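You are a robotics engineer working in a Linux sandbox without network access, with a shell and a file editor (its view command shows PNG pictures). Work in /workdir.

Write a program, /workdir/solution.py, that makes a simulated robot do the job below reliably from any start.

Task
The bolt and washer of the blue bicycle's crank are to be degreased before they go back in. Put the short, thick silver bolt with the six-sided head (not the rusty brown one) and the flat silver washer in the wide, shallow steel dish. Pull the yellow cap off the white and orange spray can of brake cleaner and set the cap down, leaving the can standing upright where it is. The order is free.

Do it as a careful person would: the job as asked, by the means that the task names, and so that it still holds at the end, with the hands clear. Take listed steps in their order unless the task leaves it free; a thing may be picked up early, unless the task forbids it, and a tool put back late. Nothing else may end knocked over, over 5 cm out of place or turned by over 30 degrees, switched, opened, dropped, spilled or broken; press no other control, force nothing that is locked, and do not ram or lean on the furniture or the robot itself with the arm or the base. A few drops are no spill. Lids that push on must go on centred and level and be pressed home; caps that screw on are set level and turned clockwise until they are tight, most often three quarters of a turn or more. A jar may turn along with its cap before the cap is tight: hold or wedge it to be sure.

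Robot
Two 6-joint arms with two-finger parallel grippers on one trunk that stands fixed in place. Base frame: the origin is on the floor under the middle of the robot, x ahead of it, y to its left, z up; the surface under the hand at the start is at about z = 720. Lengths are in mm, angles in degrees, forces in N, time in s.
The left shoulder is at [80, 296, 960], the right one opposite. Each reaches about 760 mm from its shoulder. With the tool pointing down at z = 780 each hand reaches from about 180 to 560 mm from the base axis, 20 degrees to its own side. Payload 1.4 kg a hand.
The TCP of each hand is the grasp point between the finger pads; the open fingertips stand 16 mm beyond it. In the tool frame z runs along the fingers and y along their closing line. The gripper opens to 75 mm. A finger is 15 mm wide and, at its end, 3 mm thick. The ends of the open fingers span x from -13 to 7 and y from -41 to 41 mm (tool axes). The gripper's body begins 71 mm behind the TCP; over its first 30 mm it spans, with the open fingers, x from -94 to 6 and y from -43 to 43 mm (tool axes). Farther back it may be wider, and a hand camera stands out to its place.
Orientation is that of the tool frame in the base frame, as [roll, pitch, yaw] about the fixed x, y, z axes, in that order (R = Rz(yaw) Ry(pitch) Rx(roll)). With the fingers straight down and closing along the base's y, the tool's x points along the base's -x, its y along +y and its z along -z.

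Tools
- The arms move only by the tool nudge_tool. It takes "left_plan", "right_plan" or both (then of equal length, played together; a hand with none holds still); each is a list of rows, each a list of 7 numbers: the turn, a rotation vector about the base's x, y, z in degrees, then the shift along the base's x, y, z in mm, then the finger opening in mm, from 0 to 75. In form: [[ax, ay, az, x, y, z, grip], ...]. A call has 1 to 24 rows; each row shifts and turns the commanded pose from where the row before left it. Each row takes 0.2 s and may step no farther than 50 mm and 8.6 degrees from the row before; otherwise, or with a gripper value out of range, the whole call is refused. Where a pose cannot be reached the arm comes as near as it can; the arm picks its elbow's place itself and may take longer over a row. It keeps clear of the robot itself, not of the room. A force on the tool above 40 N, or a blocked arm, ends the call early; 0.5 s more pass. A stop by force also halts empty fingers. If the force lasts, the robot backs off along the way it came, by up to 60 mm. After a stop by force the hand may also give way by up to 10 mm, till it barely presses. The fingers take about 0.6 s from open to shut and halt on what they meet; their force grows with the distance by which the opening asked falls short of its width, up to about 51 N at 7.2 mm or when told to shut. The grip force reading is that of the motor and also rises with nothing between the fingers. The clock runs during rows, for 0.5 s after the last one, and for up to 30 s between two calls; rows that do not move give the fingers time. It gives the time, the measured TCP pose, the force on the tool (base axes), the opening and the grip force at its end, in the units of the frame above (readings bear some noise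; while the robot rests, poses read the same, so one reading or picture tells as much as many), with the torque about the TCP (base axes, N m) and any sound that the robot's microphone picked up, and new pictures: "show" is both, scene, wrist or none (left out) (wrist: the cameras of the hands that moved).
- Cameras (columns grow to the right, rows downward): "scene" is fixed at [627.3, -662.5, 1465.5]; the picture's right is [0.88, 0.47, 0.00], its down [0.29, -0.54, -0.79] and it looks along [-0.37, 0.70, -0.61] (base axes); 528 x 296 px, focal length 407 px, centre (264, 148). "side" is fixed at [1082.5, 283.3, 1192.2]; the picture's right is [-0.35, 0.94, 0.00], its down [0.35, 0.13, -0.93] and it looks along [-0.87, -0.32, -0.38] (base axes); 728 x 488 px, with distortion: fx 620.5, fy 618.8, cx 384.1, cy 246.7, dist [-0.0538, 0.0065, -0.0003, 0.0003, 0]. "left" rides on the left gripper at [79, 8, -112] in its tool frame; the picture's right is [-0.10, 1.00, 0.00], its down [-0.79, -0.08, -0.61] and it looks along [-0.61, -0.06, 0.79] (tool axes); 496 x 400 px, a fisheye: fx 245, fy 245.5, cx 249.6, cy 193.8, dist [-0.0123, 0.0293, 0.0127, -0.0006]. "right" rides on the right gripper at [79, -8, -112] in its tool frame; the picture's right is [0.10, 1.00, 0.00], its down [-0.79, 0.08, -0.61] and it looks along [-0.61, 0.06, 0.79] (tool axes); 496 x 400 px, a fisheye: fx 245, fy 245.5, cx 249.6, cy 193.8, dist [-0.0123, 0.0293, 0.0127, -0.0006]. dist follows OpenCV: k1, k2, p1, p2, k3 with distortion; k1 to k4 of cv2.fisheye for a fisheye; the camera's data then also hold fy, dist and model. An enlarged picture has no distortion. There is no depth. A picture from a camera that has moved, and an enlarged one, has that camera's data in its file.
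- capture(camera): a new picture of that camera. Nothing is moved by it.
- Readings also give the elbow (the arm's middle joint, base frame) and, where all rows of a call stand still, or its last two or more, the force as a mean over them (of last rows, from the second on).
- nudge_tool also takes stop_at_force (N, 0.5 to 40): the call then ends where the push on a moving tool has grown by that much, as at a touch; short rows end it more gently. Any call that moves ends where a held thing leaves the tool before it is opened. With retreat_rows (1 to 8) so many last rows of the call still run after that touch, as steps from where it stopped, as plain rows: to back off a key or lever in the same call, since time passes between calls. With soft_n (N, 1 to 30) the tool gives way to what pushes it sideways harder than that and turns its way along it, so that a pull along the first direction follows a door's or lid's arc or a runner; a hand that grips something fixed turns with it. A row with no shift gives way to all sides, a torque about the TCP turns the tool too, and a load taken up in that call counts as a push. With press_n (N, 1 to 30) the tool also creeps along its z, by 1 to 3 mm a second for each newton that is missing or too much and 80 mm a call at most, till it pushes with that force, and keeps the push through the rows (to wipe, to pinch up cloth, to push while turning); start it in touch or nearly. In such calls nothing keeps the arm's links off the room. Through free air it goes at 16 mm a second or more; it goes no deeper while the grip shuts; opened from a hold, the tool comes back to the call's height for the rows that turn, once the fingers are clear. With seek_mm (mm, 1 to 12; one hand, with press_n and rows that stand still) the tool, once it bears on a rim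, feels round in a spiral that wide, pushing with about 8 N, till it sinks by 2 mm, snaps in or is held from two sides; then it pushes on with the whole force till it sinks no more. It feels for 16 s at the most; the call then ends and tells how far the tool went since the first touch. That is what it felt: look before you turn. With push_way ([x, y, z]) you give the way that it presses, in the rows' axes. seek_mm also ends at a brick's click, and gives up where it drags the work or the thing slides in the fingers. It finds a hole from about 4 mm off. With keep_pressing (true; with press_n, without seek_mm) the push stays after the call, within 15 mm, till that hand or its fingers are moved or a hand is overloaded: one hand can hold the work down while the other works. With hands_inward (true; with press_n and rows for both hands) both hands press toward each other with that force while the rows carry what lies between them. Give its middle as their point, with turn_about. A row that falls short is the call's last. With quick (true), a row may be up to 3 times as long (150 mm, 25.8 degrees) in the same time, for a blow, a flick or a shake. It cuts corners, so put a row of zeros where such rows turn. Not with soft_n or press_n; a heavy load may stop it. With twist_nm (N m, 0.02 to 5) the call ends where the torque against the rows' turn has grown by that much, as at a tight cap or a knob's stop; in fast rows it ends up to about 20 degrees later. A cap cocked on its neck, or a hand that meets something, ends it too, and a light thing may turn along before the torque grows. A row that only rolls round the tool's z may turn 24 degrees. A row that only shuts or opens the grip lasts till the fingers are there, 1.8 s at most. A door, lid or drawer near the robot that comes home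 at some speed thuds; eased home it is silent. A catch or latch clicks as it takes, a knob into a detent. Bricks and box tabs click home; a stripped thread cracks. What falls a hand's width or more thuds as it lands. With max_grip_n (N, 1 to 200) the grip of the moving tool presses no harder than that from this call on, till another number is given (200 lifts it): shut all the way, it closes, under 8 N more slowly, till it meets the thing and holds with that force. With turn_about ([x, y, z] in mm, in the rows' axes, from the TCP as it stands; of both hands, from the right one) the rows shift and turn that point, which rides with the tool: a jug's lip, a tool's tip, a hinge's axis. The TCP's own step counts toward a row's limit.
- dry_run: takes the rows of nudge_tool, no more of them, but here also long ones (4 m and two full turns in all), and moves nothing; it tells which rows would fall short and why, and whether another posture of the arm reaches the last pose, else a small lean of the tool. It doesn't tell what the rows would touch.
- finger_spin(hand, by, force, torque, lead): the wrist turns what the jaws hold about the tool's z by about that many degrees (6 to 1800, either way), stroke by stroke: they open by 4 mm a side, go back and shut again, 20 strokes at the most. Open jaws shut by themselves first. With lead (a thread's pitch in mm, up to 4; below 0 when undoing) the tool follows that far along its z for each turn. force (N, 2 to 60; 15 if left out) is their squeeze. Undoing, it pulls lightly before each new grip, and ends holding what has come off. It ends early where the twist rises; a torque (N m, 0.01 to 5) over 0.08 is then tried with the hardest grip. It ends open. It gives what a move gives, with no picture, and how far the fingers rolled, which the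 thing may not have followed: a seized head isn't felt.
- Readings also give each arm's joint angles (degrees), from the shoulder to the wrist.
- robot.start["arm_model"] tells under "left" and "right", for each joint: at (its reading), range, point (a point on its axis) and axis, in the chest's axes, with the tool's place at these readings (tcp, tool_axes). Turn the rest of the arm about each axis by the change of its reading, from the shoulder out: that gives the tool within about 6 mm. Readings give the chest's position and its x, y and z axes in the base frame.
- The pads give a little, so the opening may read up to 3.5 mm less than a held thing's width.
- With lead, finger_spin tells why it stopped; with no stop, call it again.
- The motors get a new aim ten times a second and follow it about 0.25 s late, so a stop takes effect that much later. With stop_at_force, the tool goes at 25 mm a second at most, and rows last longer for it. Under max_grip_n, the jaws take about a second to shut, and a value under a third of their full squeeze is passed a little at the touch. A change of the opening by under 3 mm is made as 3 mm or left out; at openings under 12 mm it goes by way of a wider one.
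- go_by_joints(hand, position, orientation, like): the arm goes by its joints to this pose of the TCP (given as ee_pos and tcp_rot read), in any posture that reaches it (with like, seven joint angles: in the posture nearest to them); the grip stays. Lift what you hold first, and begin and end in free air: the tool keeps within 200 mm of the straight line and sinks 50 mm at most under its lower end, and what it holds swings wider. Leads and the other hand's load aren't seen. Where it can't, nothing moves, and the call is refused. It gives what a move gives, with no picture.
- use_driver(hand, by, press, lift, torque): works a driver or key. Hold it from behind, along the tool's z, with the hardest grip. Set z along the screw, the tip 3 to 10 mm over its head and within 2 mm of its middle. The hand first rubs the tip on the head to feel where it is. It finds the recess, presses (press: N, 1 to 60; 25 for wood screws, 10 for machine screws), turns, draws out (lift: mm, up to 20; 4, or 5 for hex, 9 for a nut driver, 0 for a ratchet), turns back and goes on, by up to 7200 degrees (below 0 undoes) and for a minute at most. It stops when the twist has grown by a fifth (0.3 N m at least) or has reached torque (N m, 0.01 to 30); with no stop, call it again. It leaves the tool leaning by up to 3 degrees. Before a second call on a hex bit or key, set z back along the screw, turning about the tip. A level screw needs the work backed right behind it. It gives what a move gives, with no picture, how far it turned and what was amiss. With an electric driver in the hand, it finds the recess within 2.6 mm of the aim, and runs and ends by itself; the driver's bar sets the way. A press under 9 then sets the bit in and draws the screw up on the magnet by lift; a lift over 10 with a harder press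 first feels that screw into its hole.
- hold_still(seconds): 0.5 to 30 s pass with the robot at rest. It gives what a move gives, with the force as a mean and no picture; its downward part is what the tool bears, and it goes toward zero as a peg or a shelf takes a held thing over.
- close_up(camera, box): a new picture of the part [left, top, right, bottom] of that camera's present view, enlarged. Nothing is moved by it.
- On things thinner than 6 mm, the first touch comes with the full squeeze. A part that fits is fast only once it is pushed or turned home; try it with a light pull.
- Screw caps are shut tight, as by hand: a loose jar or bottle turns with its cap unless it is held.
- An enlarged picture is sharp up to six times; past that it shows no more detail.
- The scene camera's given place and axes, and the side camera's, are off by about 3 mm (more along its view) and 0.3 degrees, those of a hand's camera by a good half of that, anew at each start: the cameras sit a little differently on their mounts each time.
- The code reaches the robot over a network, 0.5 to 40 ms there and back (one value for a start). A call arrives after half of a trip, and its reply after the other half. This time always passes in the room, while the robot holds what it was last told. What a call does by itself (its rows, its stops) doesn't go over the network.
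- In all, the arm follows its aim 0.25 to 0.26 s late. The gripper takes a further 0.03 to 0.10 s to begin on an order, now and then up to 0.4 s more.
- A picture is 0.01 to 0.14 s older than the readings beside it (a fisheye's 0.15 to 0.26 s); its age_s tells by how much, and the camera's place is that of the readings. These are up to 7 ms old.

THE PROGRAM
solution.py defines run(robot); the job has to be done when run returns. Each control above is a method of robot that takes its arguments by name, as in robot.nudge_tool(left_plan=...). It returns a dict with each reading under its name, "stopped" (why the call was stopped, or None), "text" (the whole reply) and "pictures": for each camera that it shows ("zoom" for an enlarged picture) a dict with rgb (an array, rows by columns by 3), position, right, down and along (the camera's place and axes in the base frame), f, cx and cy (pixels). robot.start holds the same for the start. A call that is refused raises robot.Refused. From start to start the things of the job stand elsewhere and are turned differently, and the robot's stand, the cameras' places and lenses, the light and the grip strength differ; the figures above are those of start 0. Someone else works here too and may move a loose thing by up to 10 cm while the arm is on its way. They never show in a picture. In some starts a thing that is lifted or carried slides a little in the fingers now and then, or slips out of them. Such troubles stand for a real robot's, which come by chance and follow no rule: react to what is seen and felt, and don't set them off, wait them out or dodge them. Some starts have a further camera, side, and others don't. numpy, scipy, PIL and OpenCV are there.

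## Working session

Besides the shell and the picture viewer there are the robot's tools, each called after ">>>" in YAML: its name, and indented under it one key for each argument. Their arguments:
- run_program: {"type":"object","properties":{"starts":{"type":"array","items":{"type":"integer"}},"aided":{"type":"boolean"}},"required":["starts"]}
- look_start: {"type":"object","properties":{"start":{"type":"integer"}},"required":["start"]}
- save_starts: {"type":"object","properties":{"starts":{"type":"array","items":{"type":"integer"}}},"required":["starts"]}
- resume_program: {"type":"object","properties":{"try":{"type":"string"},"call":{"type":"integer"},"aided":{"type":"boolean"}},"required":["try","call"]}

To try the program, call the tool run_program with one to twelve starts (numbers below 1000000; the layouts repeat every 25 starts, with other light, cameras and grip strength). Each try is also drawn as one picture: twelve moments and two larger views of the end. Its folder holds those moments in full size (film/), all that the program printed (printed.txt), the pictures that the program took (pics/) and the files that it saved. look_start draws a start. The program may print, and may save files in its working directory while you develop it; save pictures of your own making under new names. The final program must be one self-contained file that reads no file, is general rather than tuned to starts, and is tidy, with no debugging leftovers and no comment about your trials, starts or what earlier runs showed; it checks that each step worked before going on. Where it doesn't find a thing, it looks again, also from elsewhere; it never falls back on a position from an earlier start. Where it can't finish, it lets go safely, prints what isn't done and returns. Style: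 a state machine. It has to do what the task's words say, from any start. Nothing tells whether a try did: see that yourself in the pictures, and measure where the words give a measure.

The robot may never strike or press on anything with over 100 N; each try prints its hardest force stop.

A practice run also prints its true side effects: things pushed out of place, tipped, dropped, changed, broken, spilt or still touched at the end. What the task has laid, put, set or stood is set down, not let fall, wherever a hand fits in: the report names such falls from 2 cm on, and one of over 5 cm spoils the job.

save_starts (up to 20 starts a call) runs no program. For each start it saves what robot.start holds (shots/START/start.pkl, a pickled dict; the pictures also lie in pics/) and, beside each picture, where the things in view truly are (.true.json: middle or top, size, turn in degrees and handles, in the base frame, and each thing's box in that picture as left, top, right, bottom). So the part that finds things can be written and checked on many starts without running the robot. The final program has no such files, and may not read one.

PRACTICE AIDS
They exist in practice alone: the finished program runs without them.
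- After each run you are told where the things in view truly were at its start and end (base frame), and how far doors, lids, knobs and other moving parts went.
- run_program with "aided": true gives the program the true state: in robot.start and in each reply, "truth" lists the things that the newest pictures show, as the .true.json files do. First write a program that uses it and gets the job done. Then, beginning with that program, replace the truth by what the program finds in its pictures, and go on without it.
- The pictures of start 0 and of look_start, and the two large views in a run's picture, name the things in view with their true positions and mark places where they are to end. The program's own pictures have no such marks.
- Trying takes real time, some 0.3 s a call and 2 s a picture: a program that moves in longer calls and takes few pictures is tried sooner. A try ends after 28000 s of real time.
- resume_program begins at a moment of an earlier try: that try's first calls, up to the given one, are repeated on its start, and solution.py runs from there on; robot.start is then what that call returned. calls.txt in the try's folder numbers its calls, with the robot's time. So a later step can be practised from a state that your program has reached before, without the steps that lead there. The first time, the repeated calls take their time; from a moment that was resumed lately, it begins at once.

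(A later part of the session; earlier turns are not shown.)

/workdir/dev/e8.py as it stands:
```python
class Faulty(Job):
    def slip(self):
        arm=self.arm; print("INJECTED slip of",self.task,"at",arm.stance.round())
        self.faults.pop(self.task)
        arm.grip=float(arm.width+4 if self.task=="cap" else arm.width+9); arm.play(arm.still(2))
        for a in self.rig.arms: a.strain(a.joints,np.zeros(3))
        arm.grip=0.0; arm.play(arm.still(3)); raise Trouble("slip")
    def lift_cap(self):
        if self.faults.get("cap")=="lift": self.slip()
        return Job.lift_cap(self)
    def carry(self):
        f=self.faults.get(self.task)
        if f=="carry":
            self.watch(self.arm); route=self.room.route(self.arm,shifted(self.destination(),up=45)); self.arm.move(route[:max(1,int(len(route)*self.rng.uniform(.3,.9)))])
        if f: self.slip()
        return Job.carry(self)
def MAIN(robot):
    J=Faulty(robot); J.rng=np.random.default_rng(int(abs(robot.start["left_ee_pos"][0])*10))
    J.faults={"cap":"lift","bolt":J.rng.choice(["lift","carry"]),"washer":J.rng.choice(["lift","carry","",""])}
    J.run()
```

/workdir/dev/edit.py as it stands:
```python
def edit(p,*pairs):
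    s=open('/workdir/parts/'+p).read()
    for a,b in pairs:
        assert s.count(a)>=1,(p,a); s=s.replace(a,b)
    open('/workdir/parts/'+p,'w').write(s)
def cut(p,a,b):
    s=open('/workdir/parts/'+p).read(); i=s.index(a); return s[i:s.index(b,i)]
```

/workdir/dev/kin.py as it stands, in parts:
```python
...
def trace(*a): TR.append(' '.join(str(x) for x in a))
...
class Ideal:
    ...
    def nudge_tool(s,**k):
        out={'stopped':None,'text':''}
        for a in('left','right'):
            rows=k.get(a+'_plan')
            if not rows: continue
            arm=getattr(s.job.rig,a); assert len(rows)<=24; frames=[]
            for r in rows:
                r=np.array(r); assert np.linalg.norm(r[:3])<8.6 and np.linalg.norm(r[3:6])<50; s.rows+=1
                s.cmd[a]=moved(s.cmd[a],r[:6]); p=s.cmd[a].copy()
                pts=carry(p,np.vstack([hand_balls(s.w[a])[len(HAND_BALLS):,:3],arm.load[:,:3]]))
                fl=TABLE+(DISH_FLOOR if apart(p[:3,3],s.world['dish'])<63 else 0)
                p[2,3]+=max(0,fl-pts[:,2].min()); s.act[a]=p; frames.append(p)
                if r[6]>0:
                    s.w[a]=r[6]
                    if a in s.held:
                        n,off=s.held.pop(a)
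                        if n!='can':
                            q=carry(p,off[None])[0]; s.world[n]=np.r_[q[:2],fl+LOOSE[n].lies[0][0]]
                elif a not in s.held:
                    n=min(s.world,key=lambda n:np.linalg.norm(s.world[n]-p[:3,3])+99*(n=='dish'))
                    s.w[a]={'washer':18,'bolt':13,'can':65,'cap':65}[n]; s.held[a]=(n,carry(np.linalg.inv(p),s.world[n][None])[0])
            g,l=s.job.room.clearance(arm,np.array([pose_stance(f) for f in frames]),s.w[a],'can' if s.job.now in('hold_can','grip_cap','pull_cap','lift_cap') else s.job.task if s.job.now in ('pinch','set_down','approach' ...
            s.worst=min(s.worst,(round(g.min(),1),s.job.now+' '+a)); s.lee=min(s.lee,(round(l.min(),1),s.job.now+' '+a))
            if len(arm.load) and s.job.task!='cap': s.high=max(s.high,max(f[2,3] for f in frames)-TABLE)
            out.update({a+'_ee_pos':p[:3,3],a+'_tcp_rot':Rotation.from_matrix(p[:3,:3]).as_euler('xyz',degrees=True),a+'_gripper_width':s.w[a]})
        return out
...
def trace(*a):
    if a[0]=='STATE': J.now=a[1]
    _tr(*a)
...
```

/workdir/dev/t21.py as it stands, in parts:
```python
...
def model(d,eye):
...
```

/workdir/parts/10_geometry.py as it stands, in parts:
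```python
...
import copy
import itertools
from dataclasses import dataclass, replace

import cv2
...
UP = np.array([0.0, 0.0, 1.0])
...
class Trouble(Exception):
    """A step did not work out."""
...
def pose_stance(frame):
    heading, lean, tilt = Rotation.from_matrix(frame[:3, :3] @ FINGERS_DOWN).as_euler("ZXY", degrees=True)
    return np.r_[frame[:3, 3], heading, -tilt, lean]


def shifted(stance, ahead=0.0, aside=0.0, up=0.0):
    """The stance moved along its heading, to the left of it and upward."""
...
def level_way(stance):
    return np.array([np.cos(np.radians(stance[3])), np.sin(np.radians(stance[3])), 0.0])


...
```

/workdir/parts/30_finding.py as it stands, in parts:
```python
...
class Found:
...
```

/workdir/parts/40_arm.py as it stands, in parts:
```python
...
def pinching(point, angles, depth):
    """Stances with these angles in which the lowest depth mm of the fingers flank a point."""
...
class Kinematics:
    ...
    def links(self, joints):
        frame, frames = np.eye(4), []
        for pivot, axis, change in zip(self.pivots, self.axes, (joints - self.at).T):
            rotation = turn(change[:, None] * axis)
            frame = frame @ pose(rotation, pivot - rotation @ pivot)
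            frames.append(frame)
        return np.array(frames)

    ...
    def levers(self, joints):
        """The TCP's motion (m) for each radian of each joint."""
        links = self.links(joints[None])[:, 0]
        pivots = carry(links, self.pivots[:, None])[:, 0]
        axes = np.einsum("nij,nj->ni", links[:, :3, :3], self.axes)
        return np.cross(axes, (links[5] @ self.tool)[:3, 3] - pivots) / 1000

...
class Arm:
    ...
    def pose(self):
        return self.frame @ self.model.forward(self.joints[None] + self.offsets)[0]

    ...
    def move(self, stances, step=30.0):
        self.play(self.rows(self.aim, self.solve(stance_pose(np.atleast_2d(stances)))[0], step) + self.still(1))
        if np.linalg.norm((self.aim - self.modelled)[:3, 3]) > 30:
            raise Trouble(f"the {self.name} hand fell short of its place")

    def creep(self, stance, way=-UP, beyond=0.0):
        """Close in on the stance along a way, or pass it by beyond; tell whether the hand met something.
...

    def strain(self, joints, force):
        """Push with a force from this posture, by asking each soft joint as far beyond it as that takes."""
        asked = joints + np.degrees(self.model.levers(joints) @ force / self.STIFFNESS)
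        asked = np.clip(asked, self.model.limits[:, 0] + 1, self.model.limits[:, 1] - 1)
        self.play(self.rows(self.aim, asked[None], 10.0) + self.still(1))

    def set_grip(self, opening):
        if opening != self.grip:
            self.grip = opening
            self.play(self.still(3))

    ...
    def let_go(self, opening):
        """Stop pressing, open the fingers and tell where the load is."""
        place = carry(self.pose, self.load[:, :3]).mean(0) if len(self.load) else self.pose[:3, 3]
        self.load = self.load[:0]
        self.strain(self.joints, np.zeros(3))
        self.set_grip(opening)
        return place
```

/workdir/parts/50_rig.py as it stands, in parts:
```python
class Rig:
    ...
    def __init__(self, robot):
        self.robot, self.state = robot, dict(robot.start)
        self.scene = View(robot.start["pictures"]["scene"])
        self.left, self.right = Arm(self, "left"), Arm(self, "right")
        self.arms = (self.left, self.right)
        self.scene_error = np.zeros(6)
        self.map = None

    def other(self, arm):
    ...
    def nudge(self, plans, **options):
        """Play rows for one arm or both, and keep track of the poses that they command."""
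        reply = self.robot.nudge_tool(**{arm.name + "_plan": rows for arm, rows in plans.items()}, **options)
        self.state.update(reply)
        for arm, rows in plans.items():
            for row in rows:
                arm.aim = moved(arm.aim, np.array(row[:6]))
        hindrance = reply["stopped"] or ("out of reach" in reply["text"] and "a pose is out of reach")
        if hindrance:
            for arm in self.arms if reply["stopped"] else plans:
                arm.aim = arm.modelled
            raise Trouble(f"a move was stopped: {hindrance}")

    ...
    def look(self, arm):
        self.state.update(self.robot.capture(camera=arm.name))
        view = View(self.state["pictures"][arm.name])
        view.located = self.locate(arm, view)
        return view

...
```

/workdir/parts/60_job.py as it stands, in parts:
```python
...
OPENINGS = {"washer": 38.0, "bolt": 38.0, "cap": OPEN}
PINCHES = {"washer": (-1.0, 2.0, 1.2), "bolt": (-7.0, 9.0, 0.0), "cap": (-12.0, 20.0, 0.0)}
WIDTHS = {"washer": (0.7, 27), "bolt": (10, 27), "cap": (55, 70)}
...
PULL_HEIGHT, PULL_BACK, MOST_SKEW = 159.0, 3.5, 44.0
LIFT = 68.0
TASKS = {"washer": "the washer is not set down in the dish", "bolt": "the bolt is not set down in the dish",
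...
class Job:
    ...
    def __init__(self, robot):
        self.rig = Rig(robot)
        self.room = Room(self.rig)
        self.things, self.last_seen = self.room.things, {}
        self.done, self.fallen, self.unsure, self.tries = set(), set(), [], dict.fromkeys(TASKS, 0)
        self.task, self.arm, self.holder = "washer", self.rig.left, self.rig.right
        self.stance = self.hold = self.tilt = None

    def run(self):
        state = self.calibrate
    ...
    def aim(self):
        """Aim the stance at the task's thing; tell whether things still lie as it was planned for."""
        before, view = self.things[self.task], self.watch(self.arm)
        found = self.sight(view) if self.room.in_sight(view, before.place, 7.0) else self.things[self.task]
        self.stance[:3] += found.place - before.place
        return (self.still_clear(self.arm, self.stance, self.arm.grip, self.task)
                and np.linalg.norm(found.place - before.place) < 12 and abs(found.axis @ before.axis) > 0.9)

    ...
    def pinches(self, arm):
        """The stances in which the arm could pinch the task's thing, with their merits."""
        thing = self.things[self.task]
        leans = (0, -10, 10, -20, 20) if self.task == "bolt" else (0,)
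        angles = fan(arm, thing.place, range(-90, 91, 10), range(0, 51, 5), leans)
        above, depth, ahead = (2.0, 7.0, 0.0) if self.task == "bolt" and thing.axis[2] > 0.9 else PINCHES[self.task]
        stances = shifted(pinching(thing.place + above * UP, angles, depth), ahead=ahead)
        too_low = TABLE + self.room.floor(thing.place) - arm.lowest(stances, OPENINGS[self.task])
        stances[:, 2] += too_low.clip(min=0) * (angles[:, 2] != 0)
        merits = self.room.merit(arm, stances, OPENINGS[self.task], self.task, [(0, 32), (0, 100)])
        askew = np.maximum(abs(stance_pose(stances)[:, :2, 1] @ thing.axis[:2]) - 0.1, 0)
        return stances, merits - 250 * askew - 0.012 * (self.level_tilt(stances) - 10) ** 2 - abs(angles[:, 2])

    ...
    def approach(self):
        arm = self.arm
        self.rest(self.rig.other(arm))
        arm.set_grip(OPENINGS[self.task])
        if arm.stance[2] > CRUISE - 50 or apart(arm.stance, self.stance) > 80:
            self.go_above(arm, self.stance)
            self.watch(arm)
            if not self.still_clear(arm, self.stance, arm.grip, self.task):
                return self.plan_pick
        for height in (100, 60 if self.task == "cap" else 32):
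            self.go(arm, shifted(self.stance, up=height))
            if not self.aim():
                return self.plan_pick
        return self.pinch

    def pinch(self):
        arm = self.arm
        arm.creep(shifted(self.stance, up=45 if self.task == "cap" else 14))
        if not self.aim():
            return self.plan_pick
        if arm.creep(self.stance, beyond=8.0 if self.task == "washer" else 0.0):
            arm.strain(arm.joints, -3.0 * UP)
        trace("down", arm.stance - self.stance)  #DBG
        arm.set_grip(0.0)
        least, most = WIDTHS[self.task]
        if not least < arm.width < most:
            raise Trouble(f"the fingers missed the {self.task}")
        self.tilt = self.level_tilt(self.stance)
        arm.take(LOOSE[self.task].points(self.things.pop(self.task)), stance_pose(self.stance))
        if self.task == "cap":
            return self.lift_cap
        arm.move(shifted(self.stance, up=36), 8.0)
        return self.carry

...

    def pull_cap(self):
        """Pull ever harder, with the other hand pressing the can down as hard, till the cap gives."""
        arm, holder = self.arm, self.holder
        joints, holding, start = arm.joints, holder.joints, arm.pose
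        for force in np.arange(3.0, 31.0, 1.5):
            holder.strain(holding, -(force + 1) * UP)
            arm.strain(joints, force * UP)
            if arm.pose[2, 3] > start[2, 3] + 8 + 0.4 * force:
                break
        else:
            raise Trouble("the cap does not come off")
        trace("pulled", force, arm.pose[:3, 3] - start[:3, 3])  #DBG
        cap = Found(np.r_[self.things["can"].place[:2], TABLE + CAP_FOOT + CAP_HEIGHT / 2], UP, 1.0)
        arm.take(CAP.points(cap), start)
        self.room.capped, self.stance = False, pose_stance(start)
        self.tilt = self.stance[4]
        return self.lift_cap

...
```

View /workdir/runs/030_start30/strip.png

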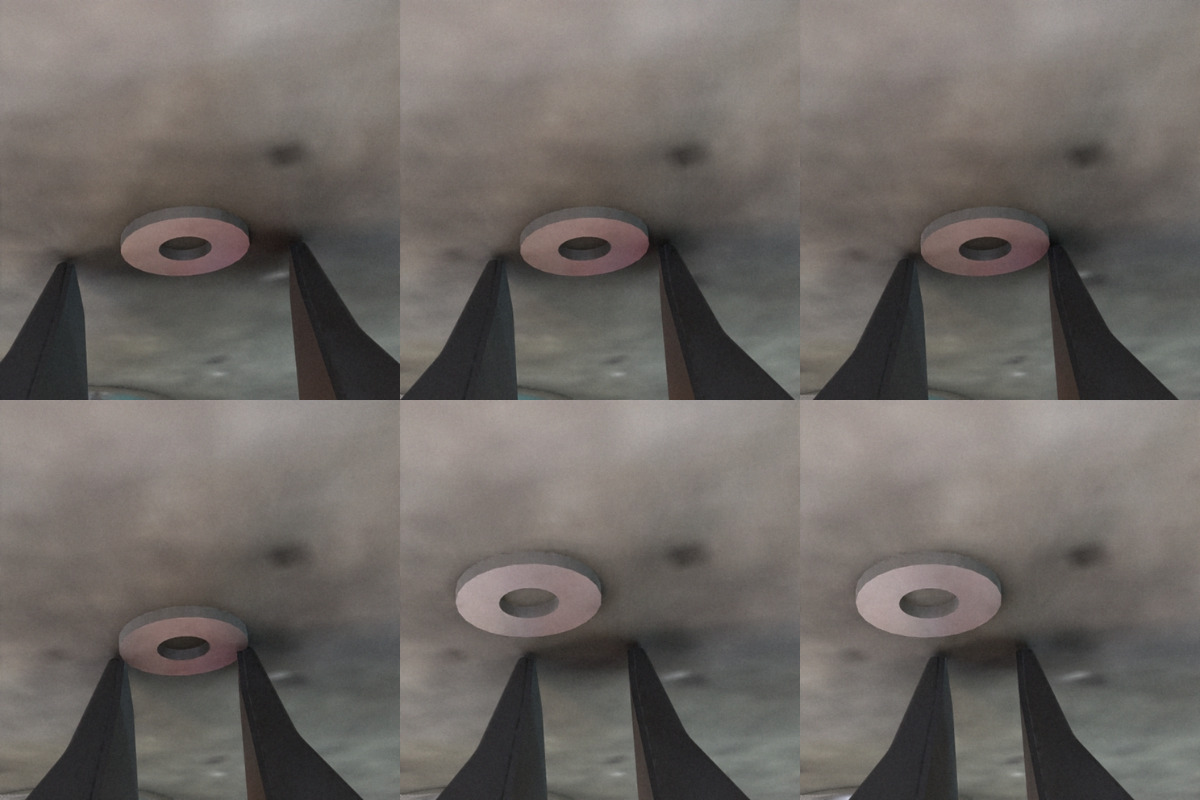

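```bash
cd /workdir && cat > /tmp/ed1.py <<'EOF'
exec(open('dev/edit.py').read())
edit('40_arm.py',
 ('''        """The TCP's motion (m) for each radian of each joint."""''','''        """The TCP's shift (m) and turn (radians) for each radian of each joint."""'''),
 ('''        return np.cross(axes, (links[5] @ self.tool)[:3, 3] - pivots) / 1000''','''        return np.hstack([np.cross(axes, (links[5] @ self.tool)[:3, 3] - pivots) / 1000, axes])'''),
 (cut('40_arm.py','    def strain(self','        asked = np.clip'),'''    def strain(self, joints, force=0 * UP, torque=0 * UP):
        """Push and twist from this posture, by asking each soft joint as far beyond it as that takes."""
        asked = joints + np.degrees(self.model.levers(joints) @ np.r_[force, torque] / self.STIFFNESS)
'''),
 ('self.strain(self.joints, np.zeros(3))','self.strain(self.joints)'))
edit('50_rig.py',
 ('''        self.map = None
''','''        self.map, self.sounds = None, set()
'''),
 ('''        self.state.update(reply)
        for arm, rows''','''        self.state.update(reply)
        self.sounds.update(re.findall(r"\\w+", " ".join(re.findall("heard: (.*)", reply["text"]))))
        for arm, rows'''))
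edit('10_geometry.py',('import itertools\n','import itertools\nimport re\n'))
edit('60_job.py',
 ('''PINCHES = {"washer": (-1.0, 2.0, 1.2), "bolt": (-7.0, 9.0, 0.0), "cap": (-12.0, 20.0, 0.0)}''','''PINCHES = {"washer": (1.0, 2.0), "bolt": (7.0, 9.0), "cap": (12.0, 20.0)}'''),
 ('LIFT = 68.0','PULL_FORCE, PRY_TORQUE, LIFT = 6.0, 1.2, 68.0'),
 (cut('60_job.py','        above, depth, ahead =','        too_low'),'''        below, depth = PINCHES[self.task]
        stances = pinching(thing.place - below * UP, angles, depth)
'''),
 ('''        self.stance = self.hold = self.tilt = None
''','''        self.stance = self.hold = self.tilt = None
        self.landings = 0
'''),
 (cut('60_job.py','        return self.pinch\n','        least, most'),'''        self.landings = 0
        return self.descend

    def descend(self):
        """Lower the open fingers about the thing; the washer needs them on the top and abreast of its middle."""
        arm = self.arm
        arm.creep(shifted(self.stance, up=45 if self.task == "cap" else 14))
        if not self.aim():
            return self.plan_pick
        if arm.creep(self.stance, beyond=8.0 if self.task == "washer" else 0.0):
            arm.strain(arm.joints, -3.0 * UP)
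        self.landings += 1
        if self.task == "washer" and self.landings < 4:
            trace("landed", arm.stance - self.stance)  #DBG
            self.rig.look(arm)
            if abs((arm.stance - self.stance)[:3] @ level_way(self.stance)) > 2.2:
                arm.move(shifted(self.stance, up=32), 8.0)
                return self.descend
        return self.pinch

    def pinch(self):
        arm = self.arm
        trace("down", arm.stance - self.stance)  #DBG
        arm.set_grip(0.0)
'''),
 (cut('60_job.py','    def pull_cap','        cap = Found('),'''    def pull_cap(self):
        """Pull the cap and tip it ever harder, while the other hand bears against that, till it gives."""
        arm, holder = self.arm, self.holder
        joints, holding, start = arm.joints, holder.joints, arm.pose
        self.room.capped = False
        self.rig.sounds.clear()
        for effort in np.linspace(0, 1, 13):
            force, torque = PULL_FORCE * min(0.5 + 2 * effort, 1) * UP, PRY_TORQUE * effort * level_way(self.stance)
            holder.strain(holding, -force, -torque)
            arm.strain(joints, force, torque)
            if "pop" in self.rig.sounds or arm.pose[2, 3] > start[2, 3] + 10:
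                break
        else:
            raise Trouble("the cap does not come off")
        holder.strain(holding, -force / 2)
        trace("pulled", float(effort), arm.pose[:3, 3] - start[:3, 3])  #DBG
'''),
 ('''        self.room.capped, self.stance = False, pose_stance(start)
''','''        self.stance = pose_stance(start)
'''))
EOF
python3 /tmp/ed1.py && sed -i 's/a.strain(a.joints,np.zeros(3))/a.strain(a.joints)/' dev/e8.py && sed -i "s/('pinch','set_down','approach')/('descend','pinch','set_down','approach')/" dev/kin.py && dev/build.sh && (timeout 560 python3 dev/kin.py 0 13 > /tmp/k1.txt & timeout 560 python3 dev/kin.py 13 25 > /tmp/k2.txt; wait; cat /tmp/k1.txt /tmp/k2.txt | cut -c1-170)
```

```text
1843 solution.py
0  done 3 tries [1, 1, 1] gap (np.float64(-4.1), 'lift_cap left') lee (np.float64(9.6), 'approach left') high 109 rows 675 7s 
1  done 3 tries [1, 1, 1] gap (np.float64(-4.9), 'lift_cap right') lee (np.float64(4.6), 'survey left') high 107 rows 560 6s 
2  done 3 tries [1, 1, 1] gap (np.float64(-4.8), 'lift_cap right') lee (np.float64(9.9), 'approach left') high 110 rows 674 6s 
3  done 3 tries [1, 1, 1] gap (np.float64(-5.0), 'lift_cap left') lee (np.float64(9.6), 'approach left') high 147 rows 690 6s 
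4  done 3 tries [1, 1, 1] gap (np.float64(-4.4), 'lift_cap left') lee (np.float64(5.4), 'survey left') high 110 rows 652 6s 
5  done 3 tries [1, 1, 1] gap (np.float64(-8.8), 'pull_cap right') lee (np.float64(2.6), 'survey left') high 101 rows 654 6s 
6  done 3 tries [1, 1, 1] gap (np.float64(-2.4), 'lift_cap left') lee (np.float64(10.2), 'approach left') high 109 rows 653 6s 
7  done 3 tries [1, 1, 1] gap (np.float64(-10.0), 'pull_cap left') lee (np.float64(8.5), 'approach_can left') high 107 rows 693 5s 
8  done 3 tries [1, 1, 1] gap (np.float64(-6.6), 'lift_cap right') lee (np.float64(8.2), 'approach left') high 108 rows 635 5s 
9  done 3 tries [1, 1, 1] gap (np.float64(-5.6), 'lift_cap right') lee (np.float64(9.0), 'survey left') high 134 rows 580 6s 
10  done 3 tries [1, 2, 1] gap (np.float64(-4.2), 'lift_cap right') lee (np.float64(10.2), 'approach right') high 103 rows 834 9s 
11  done 3 tries [1, 1, 1] gap (np.float64(-6.3), 'lift_cap right') lee (np.float64(6.7), 'survey right') high 108 rows 662 6s 
12  done 3 tries [1, 2, 1] gap (np.float64(-7.3), 'pull_cap right') lee (np.float64(5.8), 'survey left') high 100 rows 804 7s 
13  done 3 tries [1, 1, 1] gap (np.float64(-5.8), 'pull_cap left') lee (np.float64(8.5), 'approach left') high 102 rows 650 6s 
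14  done 3 tries [1, 1, 1] gap (np.float64(-6.1), 'lift_cap right') lee (np.float64(9.2), 'approach left') high 110 rows 654 6s 
15  done 3 tries [1, 1, 1] gap (np.float64(-5.6), 'pull_cap left') lee (np.float64(4.4), 'survey left') high 107 rows 699 6s 
16  done 3 tries [1, 1, 1] gap (np.float64(-4.4), 'lift_cap left') lee (np.float64(7.7), 'survey left') high 110 rows 575 6s 
17  done 3 tries [1, 1, 1] gap (np.float64(-5.4), 'pull_cap right') lee (np.float64(9.7), 'approach left') high 110 rows 645 6s 
18  done 3 tries [1, 1, 1] gap (np.float64(-4.3), 'lift_cap left') lee (np.float64(8.7), 'survey left') high 103 rows 649 6s 
19  done 3 tries [1, 1, 1] gap (np.float64(-5.5), 'lift_cap right') lee (np.float64(5.2), 'survey right') high 109 rows 680 7s 
20  done 3 tries [1, 1, 1] gap (np.float64(-5.9), 'lift_cap left') lee (np.float64(7.9), 'survey left') high 110 rows 571 6s 
21  done 3 tries [1, 1, 1] gap (np.float64(-6.0), 'lift_cap right') lee (np.float64(10.5), 'survey left') high 102 rows 677 7s 
22  done 3 tries [1, 1, 1] gap (np.float64(-3.3), 'lift_cap right') lee (np.float64(11.3), 'survey right') high 110 rows 653 7s 
23  done 3 tries [1, 2, 1] gap (np.float64(-3.9), 'lift_cap right') lee (np.float64(10.3), 'survey left') high 102 rows 807 8s 
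24  done 3 tries [1, 1, 1] gap (np.float64(-4.1), 'lift_cap right') lee (np.float64(10.6), 'survey left') high 110 rows 692 6s 
```

>>> run_program:
  starts: [105,107,112,119,110,116,106,111]

```text
start 105: the program ran to its end; ended at 407 s after 398 calls; force stops 0; side effects: none; picture: runs/031_start105/film.png
truly, at the start (base frame, mm): crank bolt middle [458.0, -184.0, 732.0], turned -148.0 degrees; parts dish middle [482.0, 191.0, 741.0], turned -72.0 degrees; 22 mm washer middle [579.0, 36.0, 721.0], turned 146.0 degrees; brake cleaner can middle [674.0, -36.0, 801.0], turned -158.0 degrees; lid middle [674.0, -36.0, 873.0], turned -158.0 degrees
truly, at the end (base frame, mm): crank bolt middle [463.0, 191.0, 742.0], turned -88.0 degrees; parts dish middle [482.0, 191.0, 741.0], turned -72.0 degrees; 22 mm washer middle [505.0, 190.0, 735.0], turned 164.0 degrees; brake cleaner can middle [676.0, -36.0, 801.0], turned -158.0 degrees; open tin middle [380.0, -590.0, 757.0], turned -90.0 degrees; grease brush middle [438.0, 698.0, 726.0], turned -6.0 degrees; pedal middle [463.0, -741.0, 730.0], turned -10.0 degrees
truly, parts that move: pliers handle turns from 0 (shut) to 28 (open) degrees: 0 at the start, 0 to 0 on the way, 0 at the end; pliers handle turns from 0 (shut) to 28 (open) degrees: 0 at the start, 0 to 0 on the way, 0 at the end; pliers handle turns from 0 (shut) to 28 (open) degrees: 0 at the start, 0 to 0 on the way, 0 at the end
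approach: the bolt is not where it was
calls 398, robot time 408, real 1013, cpu 278

start 107: the program ran to its end; ended at 469 s after 478 calls; force stops 0; side effects: none; picture: runs/031_start107/film.png
truly, at the start (base frame, mm): crank bolt middle [559.0, -217.0, 732.0], turned 20.0 degrees; parts dish middle [471.0, 198.0, 741.0], turned 155.0 degrees; 22 mm washer middle [389.0, 15.0, 721.0], turned 23.0 degrees; brake cleaner can middle [666.0, -16.0, 801.0], turned 120.0 degrees; open tin middle [380.0, -540.0, 757.0], turned -90.0 degrees; pedal middle [463.0, -691.0, 730.0], turned -10.0 degrees; pedal platform middle [460.0, -704.0, 730.0], turned to 0.0 degrees (shut 0.0, open 360.0); lid middle [666.0, -16.0, 873.0], turned 120.0 degrees
truly, at the end (base frame, mm): crank bolt middle [475.0, 208.0, 742.0], turned 119.0 degrees; parts dish middle [471.0, 198.0, 741.0], turned 155.0 degrees; 22 mm washer middle [453.0, 196.0, 735.0], turned 44.0 degrees; brake cleaner can middle [650.0, -16.0, 801.0], turned 129.0 degrees; open tin middle [380.0, -540.0, 757.0], turned -90.0 degrees; pedal middle [463.0, -691.0, 730.0], turned -10.0 degrees; pedal platform middle [460.0, -704.0, 730.0], turned to 0.0 degrees (shut 0.0, open 360.0)
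truly, parts that move: pedal platform turns from 0 (shut) to 360 (open) degrees: 0 at the start, 0 to 0 on the way, 0 at the end; pliers handle turns from 0 (shut) to 28 (open) degrees: 0 at the start, 0 to 0 on the way, 0 at the end; pliers handle turns from 0 (shut) to 28 (open) degrees: 0 at the start, 0 to 0 on the way, 0 at the end; pliers handle turns from 0 (shut) to 28 (open) degrees: 0 at the start, 0 to 0 on the way, 0 at the end
pull_cap: the cap does not come off
calls 478, robot time 469, real 953, cpu 185

start 112: the program ran to its end; ended at 415 s after 371 calls; force stops 0; side effects: none; picture: runs/031_start112/film.png
truly, at the start (base frame, mm): crank bolt middle [536.0, -292.0, 732.0], turned -145.0 degrees; parts dish middle [440.0, 258.0, 741.0], turned 148.0 degrees; 22 mm washer middle [396.0, 20.0, 721.0], turned 57.0 degrees; brake cleaner can middle [614.0, 28.0, 801.0], turned -120.0 degrees; open tin middle [330.0, -540.0, 757.0], turned -90.0 degrees; lid middle [614.0, 28.0, 873.0], turned -120.0 degrees; pedal middle [413.0, -691.0, 730.0], turned -10.0 degrees; pedal platform middle [410.0, -704.0, 730.0], turned to 0.0 degrees (shut 0.0, open 360.0)
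truly, at the end (base frame, mm): crank bolt middle [460.0, 239.0, 746.0], turned -86.0 degrees; parts dish middle [440.0, 258.0, 741.0], turned 148.0 degrees; 22 mm washer middle [428.0, 255.0, 735.0], turned 113.0 degrees; brake cleaner can middle [615.0, 29.0, 801.0], turned -120.0 degrees; open tin middle [330.0, -540.0, 757.0], turned -90.0 degrees; pedal middle [413.0, -691.0, 730.0], turned -10.0 degrees; pedal platform middle [410.0, -704.0, 730.0], turned to 0.0 degrees (shut 0.0, open 360.0); 13 mm spanner middle [641.0, -340.0, 723.0], turned -177.0 degrees; grease brush middle [388.0, 748.0, 726.0], turned -6.0 degrees
truly, parts that move: pedal platform turns from 0 (shut) to 360 (open) degrees: 0 at the start, 0 to 0 on the way, 0 at the end; pliers handle turns from 0 (shut) to 28 (open) degrees: 0 at the start, 0 to 0 on the way, 0 at the end; pliers handle turns from 0 (shut) to 28 (open) degrees: 0 at the start, 0 to 0 on the way, 0 at the end; pliers handle turns from 0 (shut) to 28 (open) degrees: 0 at the start, 0 to 0 on the way, 0 at the end
calls 371, robot time 415, real 939, cpu 229

start 119: the program ran to its end; ended at 473 s after 476 calls; force stops 0; side effects: none; picture: runs/031_start119/film.png
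truly, at the start (base frame, mm): crank bolt middle [368.0, -225.0, 732.0], turned 88.0 degrees; parts dish middle [538.0, 224.0, 741.0], turned 121.0 degrees; 22 mm washer middle [562.0, 56.0, 721.0], turned -1.0 degrees; brake cleaner can middle [459.0, -43.0, 801.0], turned 17.0 degrees; lid middle [459.0, -43.0, 873.0], turned 17.0 degrees
truly, at the end (base frame, mm): crank bolt middle [527.0, 222.0, 746.0], turned 138.0 degrees; parts dish middle [538.0, 224.0, 741.0], turned 121.0 degrees; 22 mm washer middle [553.0, 225.0, 735.0], turned -1.0 degrees; brake cleaner can middle [424.0, -41.0, 801.0], turned 16.0 degrees; open tin middle [380.0, -540.0, 757.0], turned -90.0 degrees; pedal middle [463.0, -691.0, 730.0], turned -10.0 degrees; lid middle [423.0, 72.0, 743.0], turned 85.0 degrees; pedal platform middle [460.0, -704.0, 730.0], turned to 0.0 degrees (shut 0.0, open 360.0)
truly, parts that move: pliers handle turns from 0 (shut) to 28 (open) degrees: 0 at the start, 0 to 0 on the way, 0 at the end; pliers handle turns from 0 (shut) to 28 (open) degrees: 0 at the start, 0 to 0 on the way, 0 at the end; pedal platform turns from 0 (shut) to 360 (open) degrees: 0 at the start, 0 to 0 on the way, 0 at the end; pliers handle turns from 0 (shut) to 28 (open) degrees: 0 at the start, 0 to 0 on the way, 0 at the end
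pull_cap: the cap does not come off
calls 476, robot time 473, real 1004, cpu 203

start 110: the program ran to its end; ended at 161 s after 181 calls; force stops 0; side effects: crank bolt is still touched; picture: runs/031_start110/film.png
truly, at the start (base frame, mm): crank bolt middle [560.0, -112.0, 732.0], turned 152.0 degrees; parts dish middle [512.0, 266.0, 741.0], turned -111.0 degrees; 22 mm washer middle [435.0, 70.0, 721.0], turned -154.0 degrees; brake cleaner can middle [479.0, -102.0, 801.0], turned 86.0 degrees; open tin middle [330.0, -490.0, 757.0], turned -90.0 degrees; lid middle [479.0, -102.0, 873.0], turned 86.0 degrees; pedal middle [413.0, -641.0, 730.0], turned -10.0 degrees; pedal platform middle [410.0, -654.0, 730.0], turned to 0.0 degrees (shut 0.0, open 360.0)
truly, at the end (base frame, mm): crank bolt middle [554.0, -115.0, 758.0], turned 151.0 degrees; parts dish middle [512.0, 266.0, 741.0], turned -111.0 degrees; 22 mm washer middle [495.0, 266.0, 735.0], turned -125.0 degrees; brake cleaner can middle [479.0, -102.0, 801.0], turned 86.0 degrees; lid middle [479.0, -102.0, 873.0], turned 86.0 degrees; pliers handle middle [677.0, -164.0, 725.0], turned to 0.0 degrees (shut 0.0, open 28.0); black pliers middle [675.0, -175.0, 725.0], turned 10.0 degrees; pliers handle middle [668.0, -220.0, 726.0], turned to 0.0 degrees (shut 0.0, open 28.0); red pliers middle [673.0, -242.0, 726.0], turned 2.0 degrees; 13 mm spanner middle [641.0, -290.0, 723.0], turned -177.0 degrees; steel pin middle [729.0, 51.0, 723.0], turned -177.0 degrees; socket wrench middle [803.0, -22.0, 730.0], turned -168.0 degrees; freewheel middle [798.0, -259.0, 739.0], turned -80.0 degrees; steel pipe middle [847.0, -84.0, 732.0], turned -157.0 degrees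; crank dust cap middle [792.0, 84.0, 724.0], turned -90.0 degrees; screwdriver middle [708.0, 210.0, 728.0], turned -152.0 degrees
truly, parts that move: pedal platform turns from 0 (shut) to 360 (open) degrees: 0 at the start, 0 to 0 on the way, 0 at the end; pliers handle turns from 0 (shut) to 28 (open) degrees: 0 at the start, 0 to 0 on the way, 0 at the end; pliers handle turns from 0 (shut) to 28 (open) degrees: 0 at the start, 0 to 0 on the way, 0 at the end; pliers handle turns from 0 (shut) to 28 (open) degrees: 0 at the start, 0 to 0 on the way, 0 at the end
olution.py", line 1837, in run
    MAIN(Spy(robot))
    ~~~~^^^^^^^^^^^^
  File "solution.py", line 1797, in run
    Job(robot).run()
    ~~~~~~~~~~~~~~^^
  File "solution.py", line 1266, in run
    state = (state if step < MOST_STEPS else self.finish)()
  File "solution.py", line 1603, in carry
    self.watch(arm)
    ~~~~~~~~~~^^^^^
  File "solution.py", line 1322, in watch
    self.unsure = [name for name in ("can", "dish") if name in self.things and not self.track(name, views)]
                                                                                   ~~~~~~~~~~^^^^^^^^^^^^^
  File "solution.py", line 1309, in track
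    other = follow_far(views, shape, place)
  File "solution.py", line 552, in follow_far
    return follow(views, shape, max(guesses, key=lambda found: found.fit).place, 12)[0]
                                ~~~^^^^^^^^^^^^^^^^^^^^^^^^^^^^^^^^^^^^^^
  File "solution.py", line 551, in <genexpr>
    guesses = (follow(views, shape, place + (x, y, 0), 24)[0] for x, y in itertools.product(range(-96, 97, 48), repeat=2))
               ~~~~~~^^^^^^^^^^^^^^^^^^^^^^^^^^^^^^^^^^^^^
  File "solution.py", line 541, in follow
    field = cv2.remap(edge_field(view.rgb, view.free, 0.025), middles, None, cv2.INTER_LINEAR) @ [1, -1j]
            ~~~~~~~~~^^^^^^^^^^^^^^^^^^^^^^^^^^^^^^^^^^^^^^^^^^^^^^^^^^^^^^^^^^^^^^^^^^^^^^^^^
cv2.error: OpenCV(4.12.0) /io/opencv/modules/imgproc/src/imgwarp.cpp:1703: error: (-215:Assertion failed) !_map1.empty() in function 'remap'


calls 181, robot time 160, real 582, cpu 136

start 116: the program ran to its end; ended at 447 s after 450 calls; force stops 0; side effects: none; picture: runs/031_start116/film.png
truly, at the start (base frame, mm): crank bolt middle [367.0, -114.0, 732.0], turned 153.0 degrees; parts dish middle [391.0, 223.0, 741.0], turned 125.0 degrees; 22 mm washer middle [240.0, 152.0, 721.0], turned 53.0 degrees; brake cleaner can middle [512.0, 63.0, 801.0], turned -120.0 degrees; open tin middle [280.0, -540.0, 757.0], turned -90.0 degrees; lid middle [512.0, 63.0, 873.0], turned -120.0 degrees; pedal middle [363.0, -691.0, 730.0], turned -10.0 degrees; pedal platform middle [360.0, -704.0, 730.0], turned to 0.0 degrees (shut 0.0, open 360.0); 13 mm spanner middle [591.0, -340.0, 723.0], turned -177.0 degrees; screwdriver middle [658.0, 160.0, 728.0], turned -152.0 degrees; red pliers middle [623.0, -292.0, 726.0], turned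 2.0 degrees
truly, at the end (base frame, mm): crank bolt middle [422.0, 224.0, 746.0], turned -152.0 degrees; parts dish middle [391.0, 223.0, 741.0], turned 125.0 degrees; 22 mm washer middle [381.0, 223.0, 735.0], turned 108.0 degrees; brake cleaner can middle [514.0, 64.0, 801.0], turned -121.0 degrees; open tin middle [280.0, -540.0, 757.0], turned -90.0 degrees; pedal middle [363.0, -691.0, 730.0], turned -10.0 degrees; 13 mm spanner middle [591.0, -340.0, 723.0], turned -177.0 degrees; pedal platform middle [360.0, -704.0, 730.0], turned to 0.0 degrees (shut 0.0, open 360.0); red pliers middle [623.0, -292.0, 726.0], turned 2.0 degrees; pliers handle middle [618.0, -270.0, 726.0], turned to 0.0 degrees (shut 0.0, open 28.0); grease brush middle [338.0, 748.0, 726.0], turned -6.0 degrees
truly, parts that move: pedal platform turns from 0 (shut) to 360 (open) degrees: 0 at the start, 0 to 0 on the way, 0 at the end; pliers handle turns from 0 (shut) to 28 (open) degrees: 0 at the start, 0 to 0 on the way, 0 at the end; pliers handle turns from 0 (shut) to 28 (open) degrees: 0 at the start, 0 to 0 on the way, 0 at the end; pliers handle turns from 0 (shut) to 28 (open) degrees: 0 at the start, 0 to 0 on the way, 0 at the end
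pull_cap: a move was stopped: stopped in row 2 (right hand): the arm was blocked; the commanded pose is now the measured one
calls 450, robot time 447, real 871, cpu 161

start 106: the program ran to its end; ended at 460 s after 464 calls; force stops 0; side effects: none; picture: runs/031_start106/film.png
truly, at the start (base frame, mm): crank bolt middle [393.0, -171.0, 732.0], turned 53.0 degrees; parts dish middle [535.0, 141.0, 741.0], turned 65.0 degrees; 22 mm washer middle [371.0, 121.0, 721.0], turned 101.0 degrees; brake cleaner can middle [477.0, -28.0, 801.0], turned -98.0 degrees; lid middle [477.0, -28.0, 873.0], turned -98.0 degrees
truly, at the end (base frame, mm): crank bolt middle [557.0, 138.0, 746.0], turned 88.0 degrees; parts dish middle [535.0, 141.0, 741.0], turned 65.0 degrees; 22 mm washer middle [518.0, 142.0, 735.0], turned 98.0 degrees; brake cleaner can middle [514.0, -42.0, 801.0], turned -101.0 degrees; open tin middle [380.0, -540.0, 757.0], turned -90.0 degrees; lid middle [463.0, -136.0, 743.0], turned -162.0 degrees; pedal middle [463.0, -691.0, 730.0], turned -10.0 degrees; pedal platform middle [460.0, -704.0, 730.0], turned to 0.0 degrees (shut 0.0, open 360.0)
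truly, parts that move: pliers handle turns from 0 (shut) to 28 (open) degrees: 0 at the start, 0 to 0 on the way, 0 at the end; pliers handle turns from 0 (shut) to 28 (open) degrees: 0 at the start, 0 to 0 on the way, 0 at the end; pedal platform turns from 0 (shut) to 360 (open) degrees: 0 at the start, 0 to 0 on the way, 0 at the end; pliers handle turns from 0 (shut) to 28 (open) degrees: 0 at the start, 0 to 0 on the way, 0 at the end
pull_cap: the cap does not come off
calls 464, robot time 460, real 944, cpu 186

start 111: the program ran to its end; ended at 348 s after 319 calls; force stops 0; side effects: none; picture: runs/031_start111/film.png
truly, at the start (base frame, mm): crank bolt middle [421.0, -242.0, 732.0], turned -158.0 degrees; parts dish middle [526.0, 300.0, 741.0], turned 74.0 degrees; 22 mm washer middle [470.0, 162.0, 721.0], turned 14.0 degrees; brake cleaner can middle [557.0, -55.0, 801.0], turned -164.0 degrees; lid middle [557.0, -55.0, 873.0], turned -164.0 degrees
truly, at the end (base frame, mm): crank bolt middle [556.0, 302.0, 746.0], turned -102.0 degrees; parts dish middle [526.0, 300.0, 741.0], turned 74.0 degrees; 22 mm washer middle [510.0, 300.0, 735.0], turned 32.0 degrees; brake cleaner can middle [559.0, -55.0, 801.0], turned -164.0 degrees; open tin middle [330.0, -490.0, 757.0], turned -90.0 degrees; pedal middle [413.0, -641.0, 730.0], turned -10.0 degrees; pedal platform middle [410.0, -654.0, 730.0], turned to 0.0 degrees (shut 0.0, open 360.0); lid middle [510.0, -160.0, 743.0], turned 131.0 degrees; 13 mm spanner middle [641.0, -290.0, 723.0], turned -177.0 degrees
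truly, parts that move: pedal platform turns from 0 (shut) to 360 (open) degrees: 0 at the start, 0 to 0 on the way, 0 at the end; pliers handle turns from 0 (shut) to 28 (open) degrees: 0 at the start, 0 to 0 on the way, 0 at the end; pliers handle turns from 0 (shut) to 28 (open) degrees: 0 at the start, 0 to 0 on the way, 0 at the end; pliers handle turns from 0 (shut) to 28 (open) degrees: 0 at the start, 0 to 0 on the way, 0 at the end
calls 319, robot time 348, real 838, cpu 199
```

```bash
cd /workdir && grep -H "pulled" runs/031*/trace.txt | cut -c1-100; for r in 107 106; do echo "== $r"; awk '/STATE pull_cap/{p++} p==1{print} /STATE recover/{if(p==1)p++}' runs/031_start$r/trace.txt | cut -c1-130 | awk 'NR<8||NR%2==0||/pop/'; done; grep -B6 "blocked" runs/031_start116/trace.txt | head -9 | cut -c1-130;  grep -H "pop" runs/031*/trace.txt | cut -c1-130
```

```text
runs/031_start105/trace.txt:[354 359] pulled 0.25 [10.47 -4.   59.57]
runs/031_start106/trace.txt:[415 398] pulled 0.25 [ 2.39  6.92 18.5 ]
runs/031_start107/trace.txt:[426 412] pulled 0.25 [10.99 -2.86 47.82]
runs/031_start111/trace.txt:[272 291] pulled 0.08 [ 3.9   4.33 10.48]
runs/031_start112/trace.txt:[326 361] pulled 0.17 [14.94 -5.66 33.54]
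runs/031_start116/trace.txt:[404 392] pulled 0.17 [ 0.11  3.73 15.68]
runs/031_start119/trace.txt:[426 418] pulled 0.25 [ 10.62 -10.19  23.33]
== 107
[263 274] STATE pull_cap
[264 275]    nudge left 4 [660.2  -9.9 822.5] F [-0.8  0.2  2.5] w 65.00 g 51.70 
[265 277]    nudge right 5 [676.1 -23.1 875. ] F [ 0.2  0.1 -5.1] w 64.60 g 51.20 
[266 278]    nudge left 2 [660.1  -9.7 822. ] F [-6.2  1.8  4.3] w 65.00 g 52.10 
[267 278]    nudge right 2 [675.8 -23.1 875.2] F [ 7.1  0.5 -4.5] w 64.60 g 52.00 
[268 279]    nudge left 2 [660.3  -9.4 821.6] F [-4.9  1.8  6. ] w 65.00 g 52.10 
[269 280]    nudge right 2 [675.6 -22.5 875.8] F [11.9  2.4 -7.6] w 64.60 g 52.10 
[270 281]    nudge left 2 [660.4  -9.5 821.3] F [ 2.1 -0.3  5.4] w 65.00 g 51.90 
[272 283]    nudge left 2 [660.5  -9.3 821.4] F [-6.9  1.8  6.9] w 65.00 g 51.70 
[274 285]    nudge left 2 [660.5  -9.7 821.6] F [-2.4  1.1  6.4] w 65.00 g 52.30 
[276 287]    nudge left 2 [660.5  -9.8 821.6] F [-3.   1.3  5.7] w 65.00 g 52.10 
[278 289]    nudge left 2 [660.6 -10.1 821.7] F [-3.4  2.   6.7] w 65.00 g 51.70 
[280 290]    nudge left 2 [660.8  -9.8 822. ] F [ 1.1 -0.1  5. ] w 65.00 g 51.90 
[282 292]    nudge left 2 [660.8  -9.6 822. ] F [-5.5  1.7  5.9] w 65.00 g 51.50 
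[284 294]    nudge left 2 [661.   -9.6 822. ] F [-3.1  1.3  6.5] w 65.00 g 51.20 
[286 296]    nudge left 2 [661.   -9.8 822.1] F [-6.3  2.   5.7] w 65.00 g 52.00 
[288 298]    nudge left 2 [661.3  -9.8 822.5] F [0.6 0.5 6.4] w 65.00 g 51.80 
[289 299] TROUBLE the cap does not come off
== 106
[262 266] STATE pull_cap
[263 267]    nudge right 3 [486.  -39.1 809. ] F [ 2.  -0.4  2.1] w 65.30 g 50.70 
[264 268]    nudge left 3 [477.  -22.3 903.9] F [ 3.2 -0.8 -1. ] w 64.60 g 51.00 
[265 269]    nudge right 2 [485.9 -39.4 808.4] F [-2.3 -0.8  5.1] w 65.30 g 51.10 
[266 270]    nudge left 2 [476.9 -22.5 904.1] F [ 0.   0.9 -2.1] w 64.60 g 50.90 
[267 271]    nudge right 2 [485.2 -38.6 808.1] F [-0.4  0.4  5.2] w 65.30 g 50.30 
[268 272]    nudge left 2 [477.2 -22.  904.2] F [ 1.6  0.4 -3.9] w 64.60 g 51.30 
[269 272]    nudge right 2 [485.3 -39.1 808.2] F [-2.5  0.6  6.3] w 65.30 g 50.70 
[271 274]    nudge right 2 [485.3 -38.8 808.2] F [-2.3 -0.3  5.6] w 65.30 g 50.30 
[273 276]    nudge right 2 [485.3 -38.7 808.1] F [-1.5 -0.3  6.9] w 65.30 g 50.80 
[275 278]    nudge right 2 [485.1 -38.7 808.1] F [-1.3 -1.1  7.2] w 65.30 g 50.90 
[277 280]    nudge right 2 [485.  -38.8 807.8] F [-1.  -0.8  6.6] w 65.30 g 51.10 
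[279 282]    nudge right 2 [484.8 -38.8 807.8] F [0.7 0.1 5.9] w 65.30 g 50.50 
[281 283]    nudge right 2 [484.9 -39.  807.4] F [-0.6 -0.5  7.7] w 65.30 g 50.70 
[283 285]    nudge right 2 [484.5 -38.7 807.2] F [ 0.4 -0.4  5.2] w 65.30 g 50.90 
[285 287]    nudge right 2 [484.2 -38.6 806.9] F [ 0.7 -0.3  6.3] w 65.30 g 50.40 
[287 289]    nudge right 2 [484.  -38.7 806.8] F [ 0.9 -1.2  6.4] w 65.30 g 50.90 
[288 290] TROUBLE the cap does not come off
[272 280]    nudge right 2 [520.7  45.2 805.3] F [2.1 0.2 5.6] w 65.00 g 56.00 
[273 281]    nudge left 2 [515.9  66.4 894.9] F [-0.4  0.3 -5.7] w 64.50 g 56.00 
[274 282]    nudge right 2 [520.6  45.1 804.7] F [-2.2 -1.2  7. ] w 65.00 g 55.90 
[275 282]    nudge left 2 [516.2  66.7 895. ] F [ 3.  -0.6 -3.5] w 64.50 g 56.00 
[276 283]    nudge right 2 [520.5  45.  804.7] F [-0.5  0.   6.7] w 65.00 g 55.90 
[277 284]    nudge left 2 [516.3  66.4 895.4] F [ 9.6 -1.3 -3.9] w 64.50 g 56.20 
[278 286]    nudge right 2 [522.   45.8 807.3] F [ 0.   0.1 -0.2] w 65.00 g 55.50 stopped in row 2 (right hand): the arm was block
[278 286] TROUBLE a move was stopped: stopped in row 2 (right hand): the arm was blocked; the commanded pose is now the measured o
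runs/031_start105/trace.txt:[353 357]    nudge left 3 [699.9 -32.2 931. ] F [ 2.7  0.3 -0.5] w 64.40 g 52.40  heard: pop
runs/031_start106/trace.txt:[413 396]    nudge left 2 [507.1 -27.9 828.2] F [-0.2  0.4  5.9] w 65.10 g 51.00  heard: pop
runs/031_start107/trace.txt:[424 409]    nudge right 3 [656.3 -26.2 811.6] F [2.6 0.5 6.3] w 65.30 g 51.70  heard: pop
runs/031_start111/trace.txt:[267 285]    nudge right 3 [558.8 -60.8 895.6] F [-4.6 -1.6 -0.5] w 64.40 g 51.80  heard: pop
runs/031_start112/trace.txt:[324 358]    nudge right 3 [614.4  14.6 823.3] F [1.5 0.7 4.9] w 64.80 g 50.90  heard: pop
runs/031_start116/trace.txt:[403 391]    nudge right 2 [518.3  50.4 890.6] F [-3.2 -2.  -3.5] w 64.30 g 56.30  heard: pop
runs/031_start119/trace.txt:[425 416]    nudge left 2 [433.  -36.3 917. ] F [-0.2  0.3 -1.3] w 64.60 g 60.20  heard: pop
```

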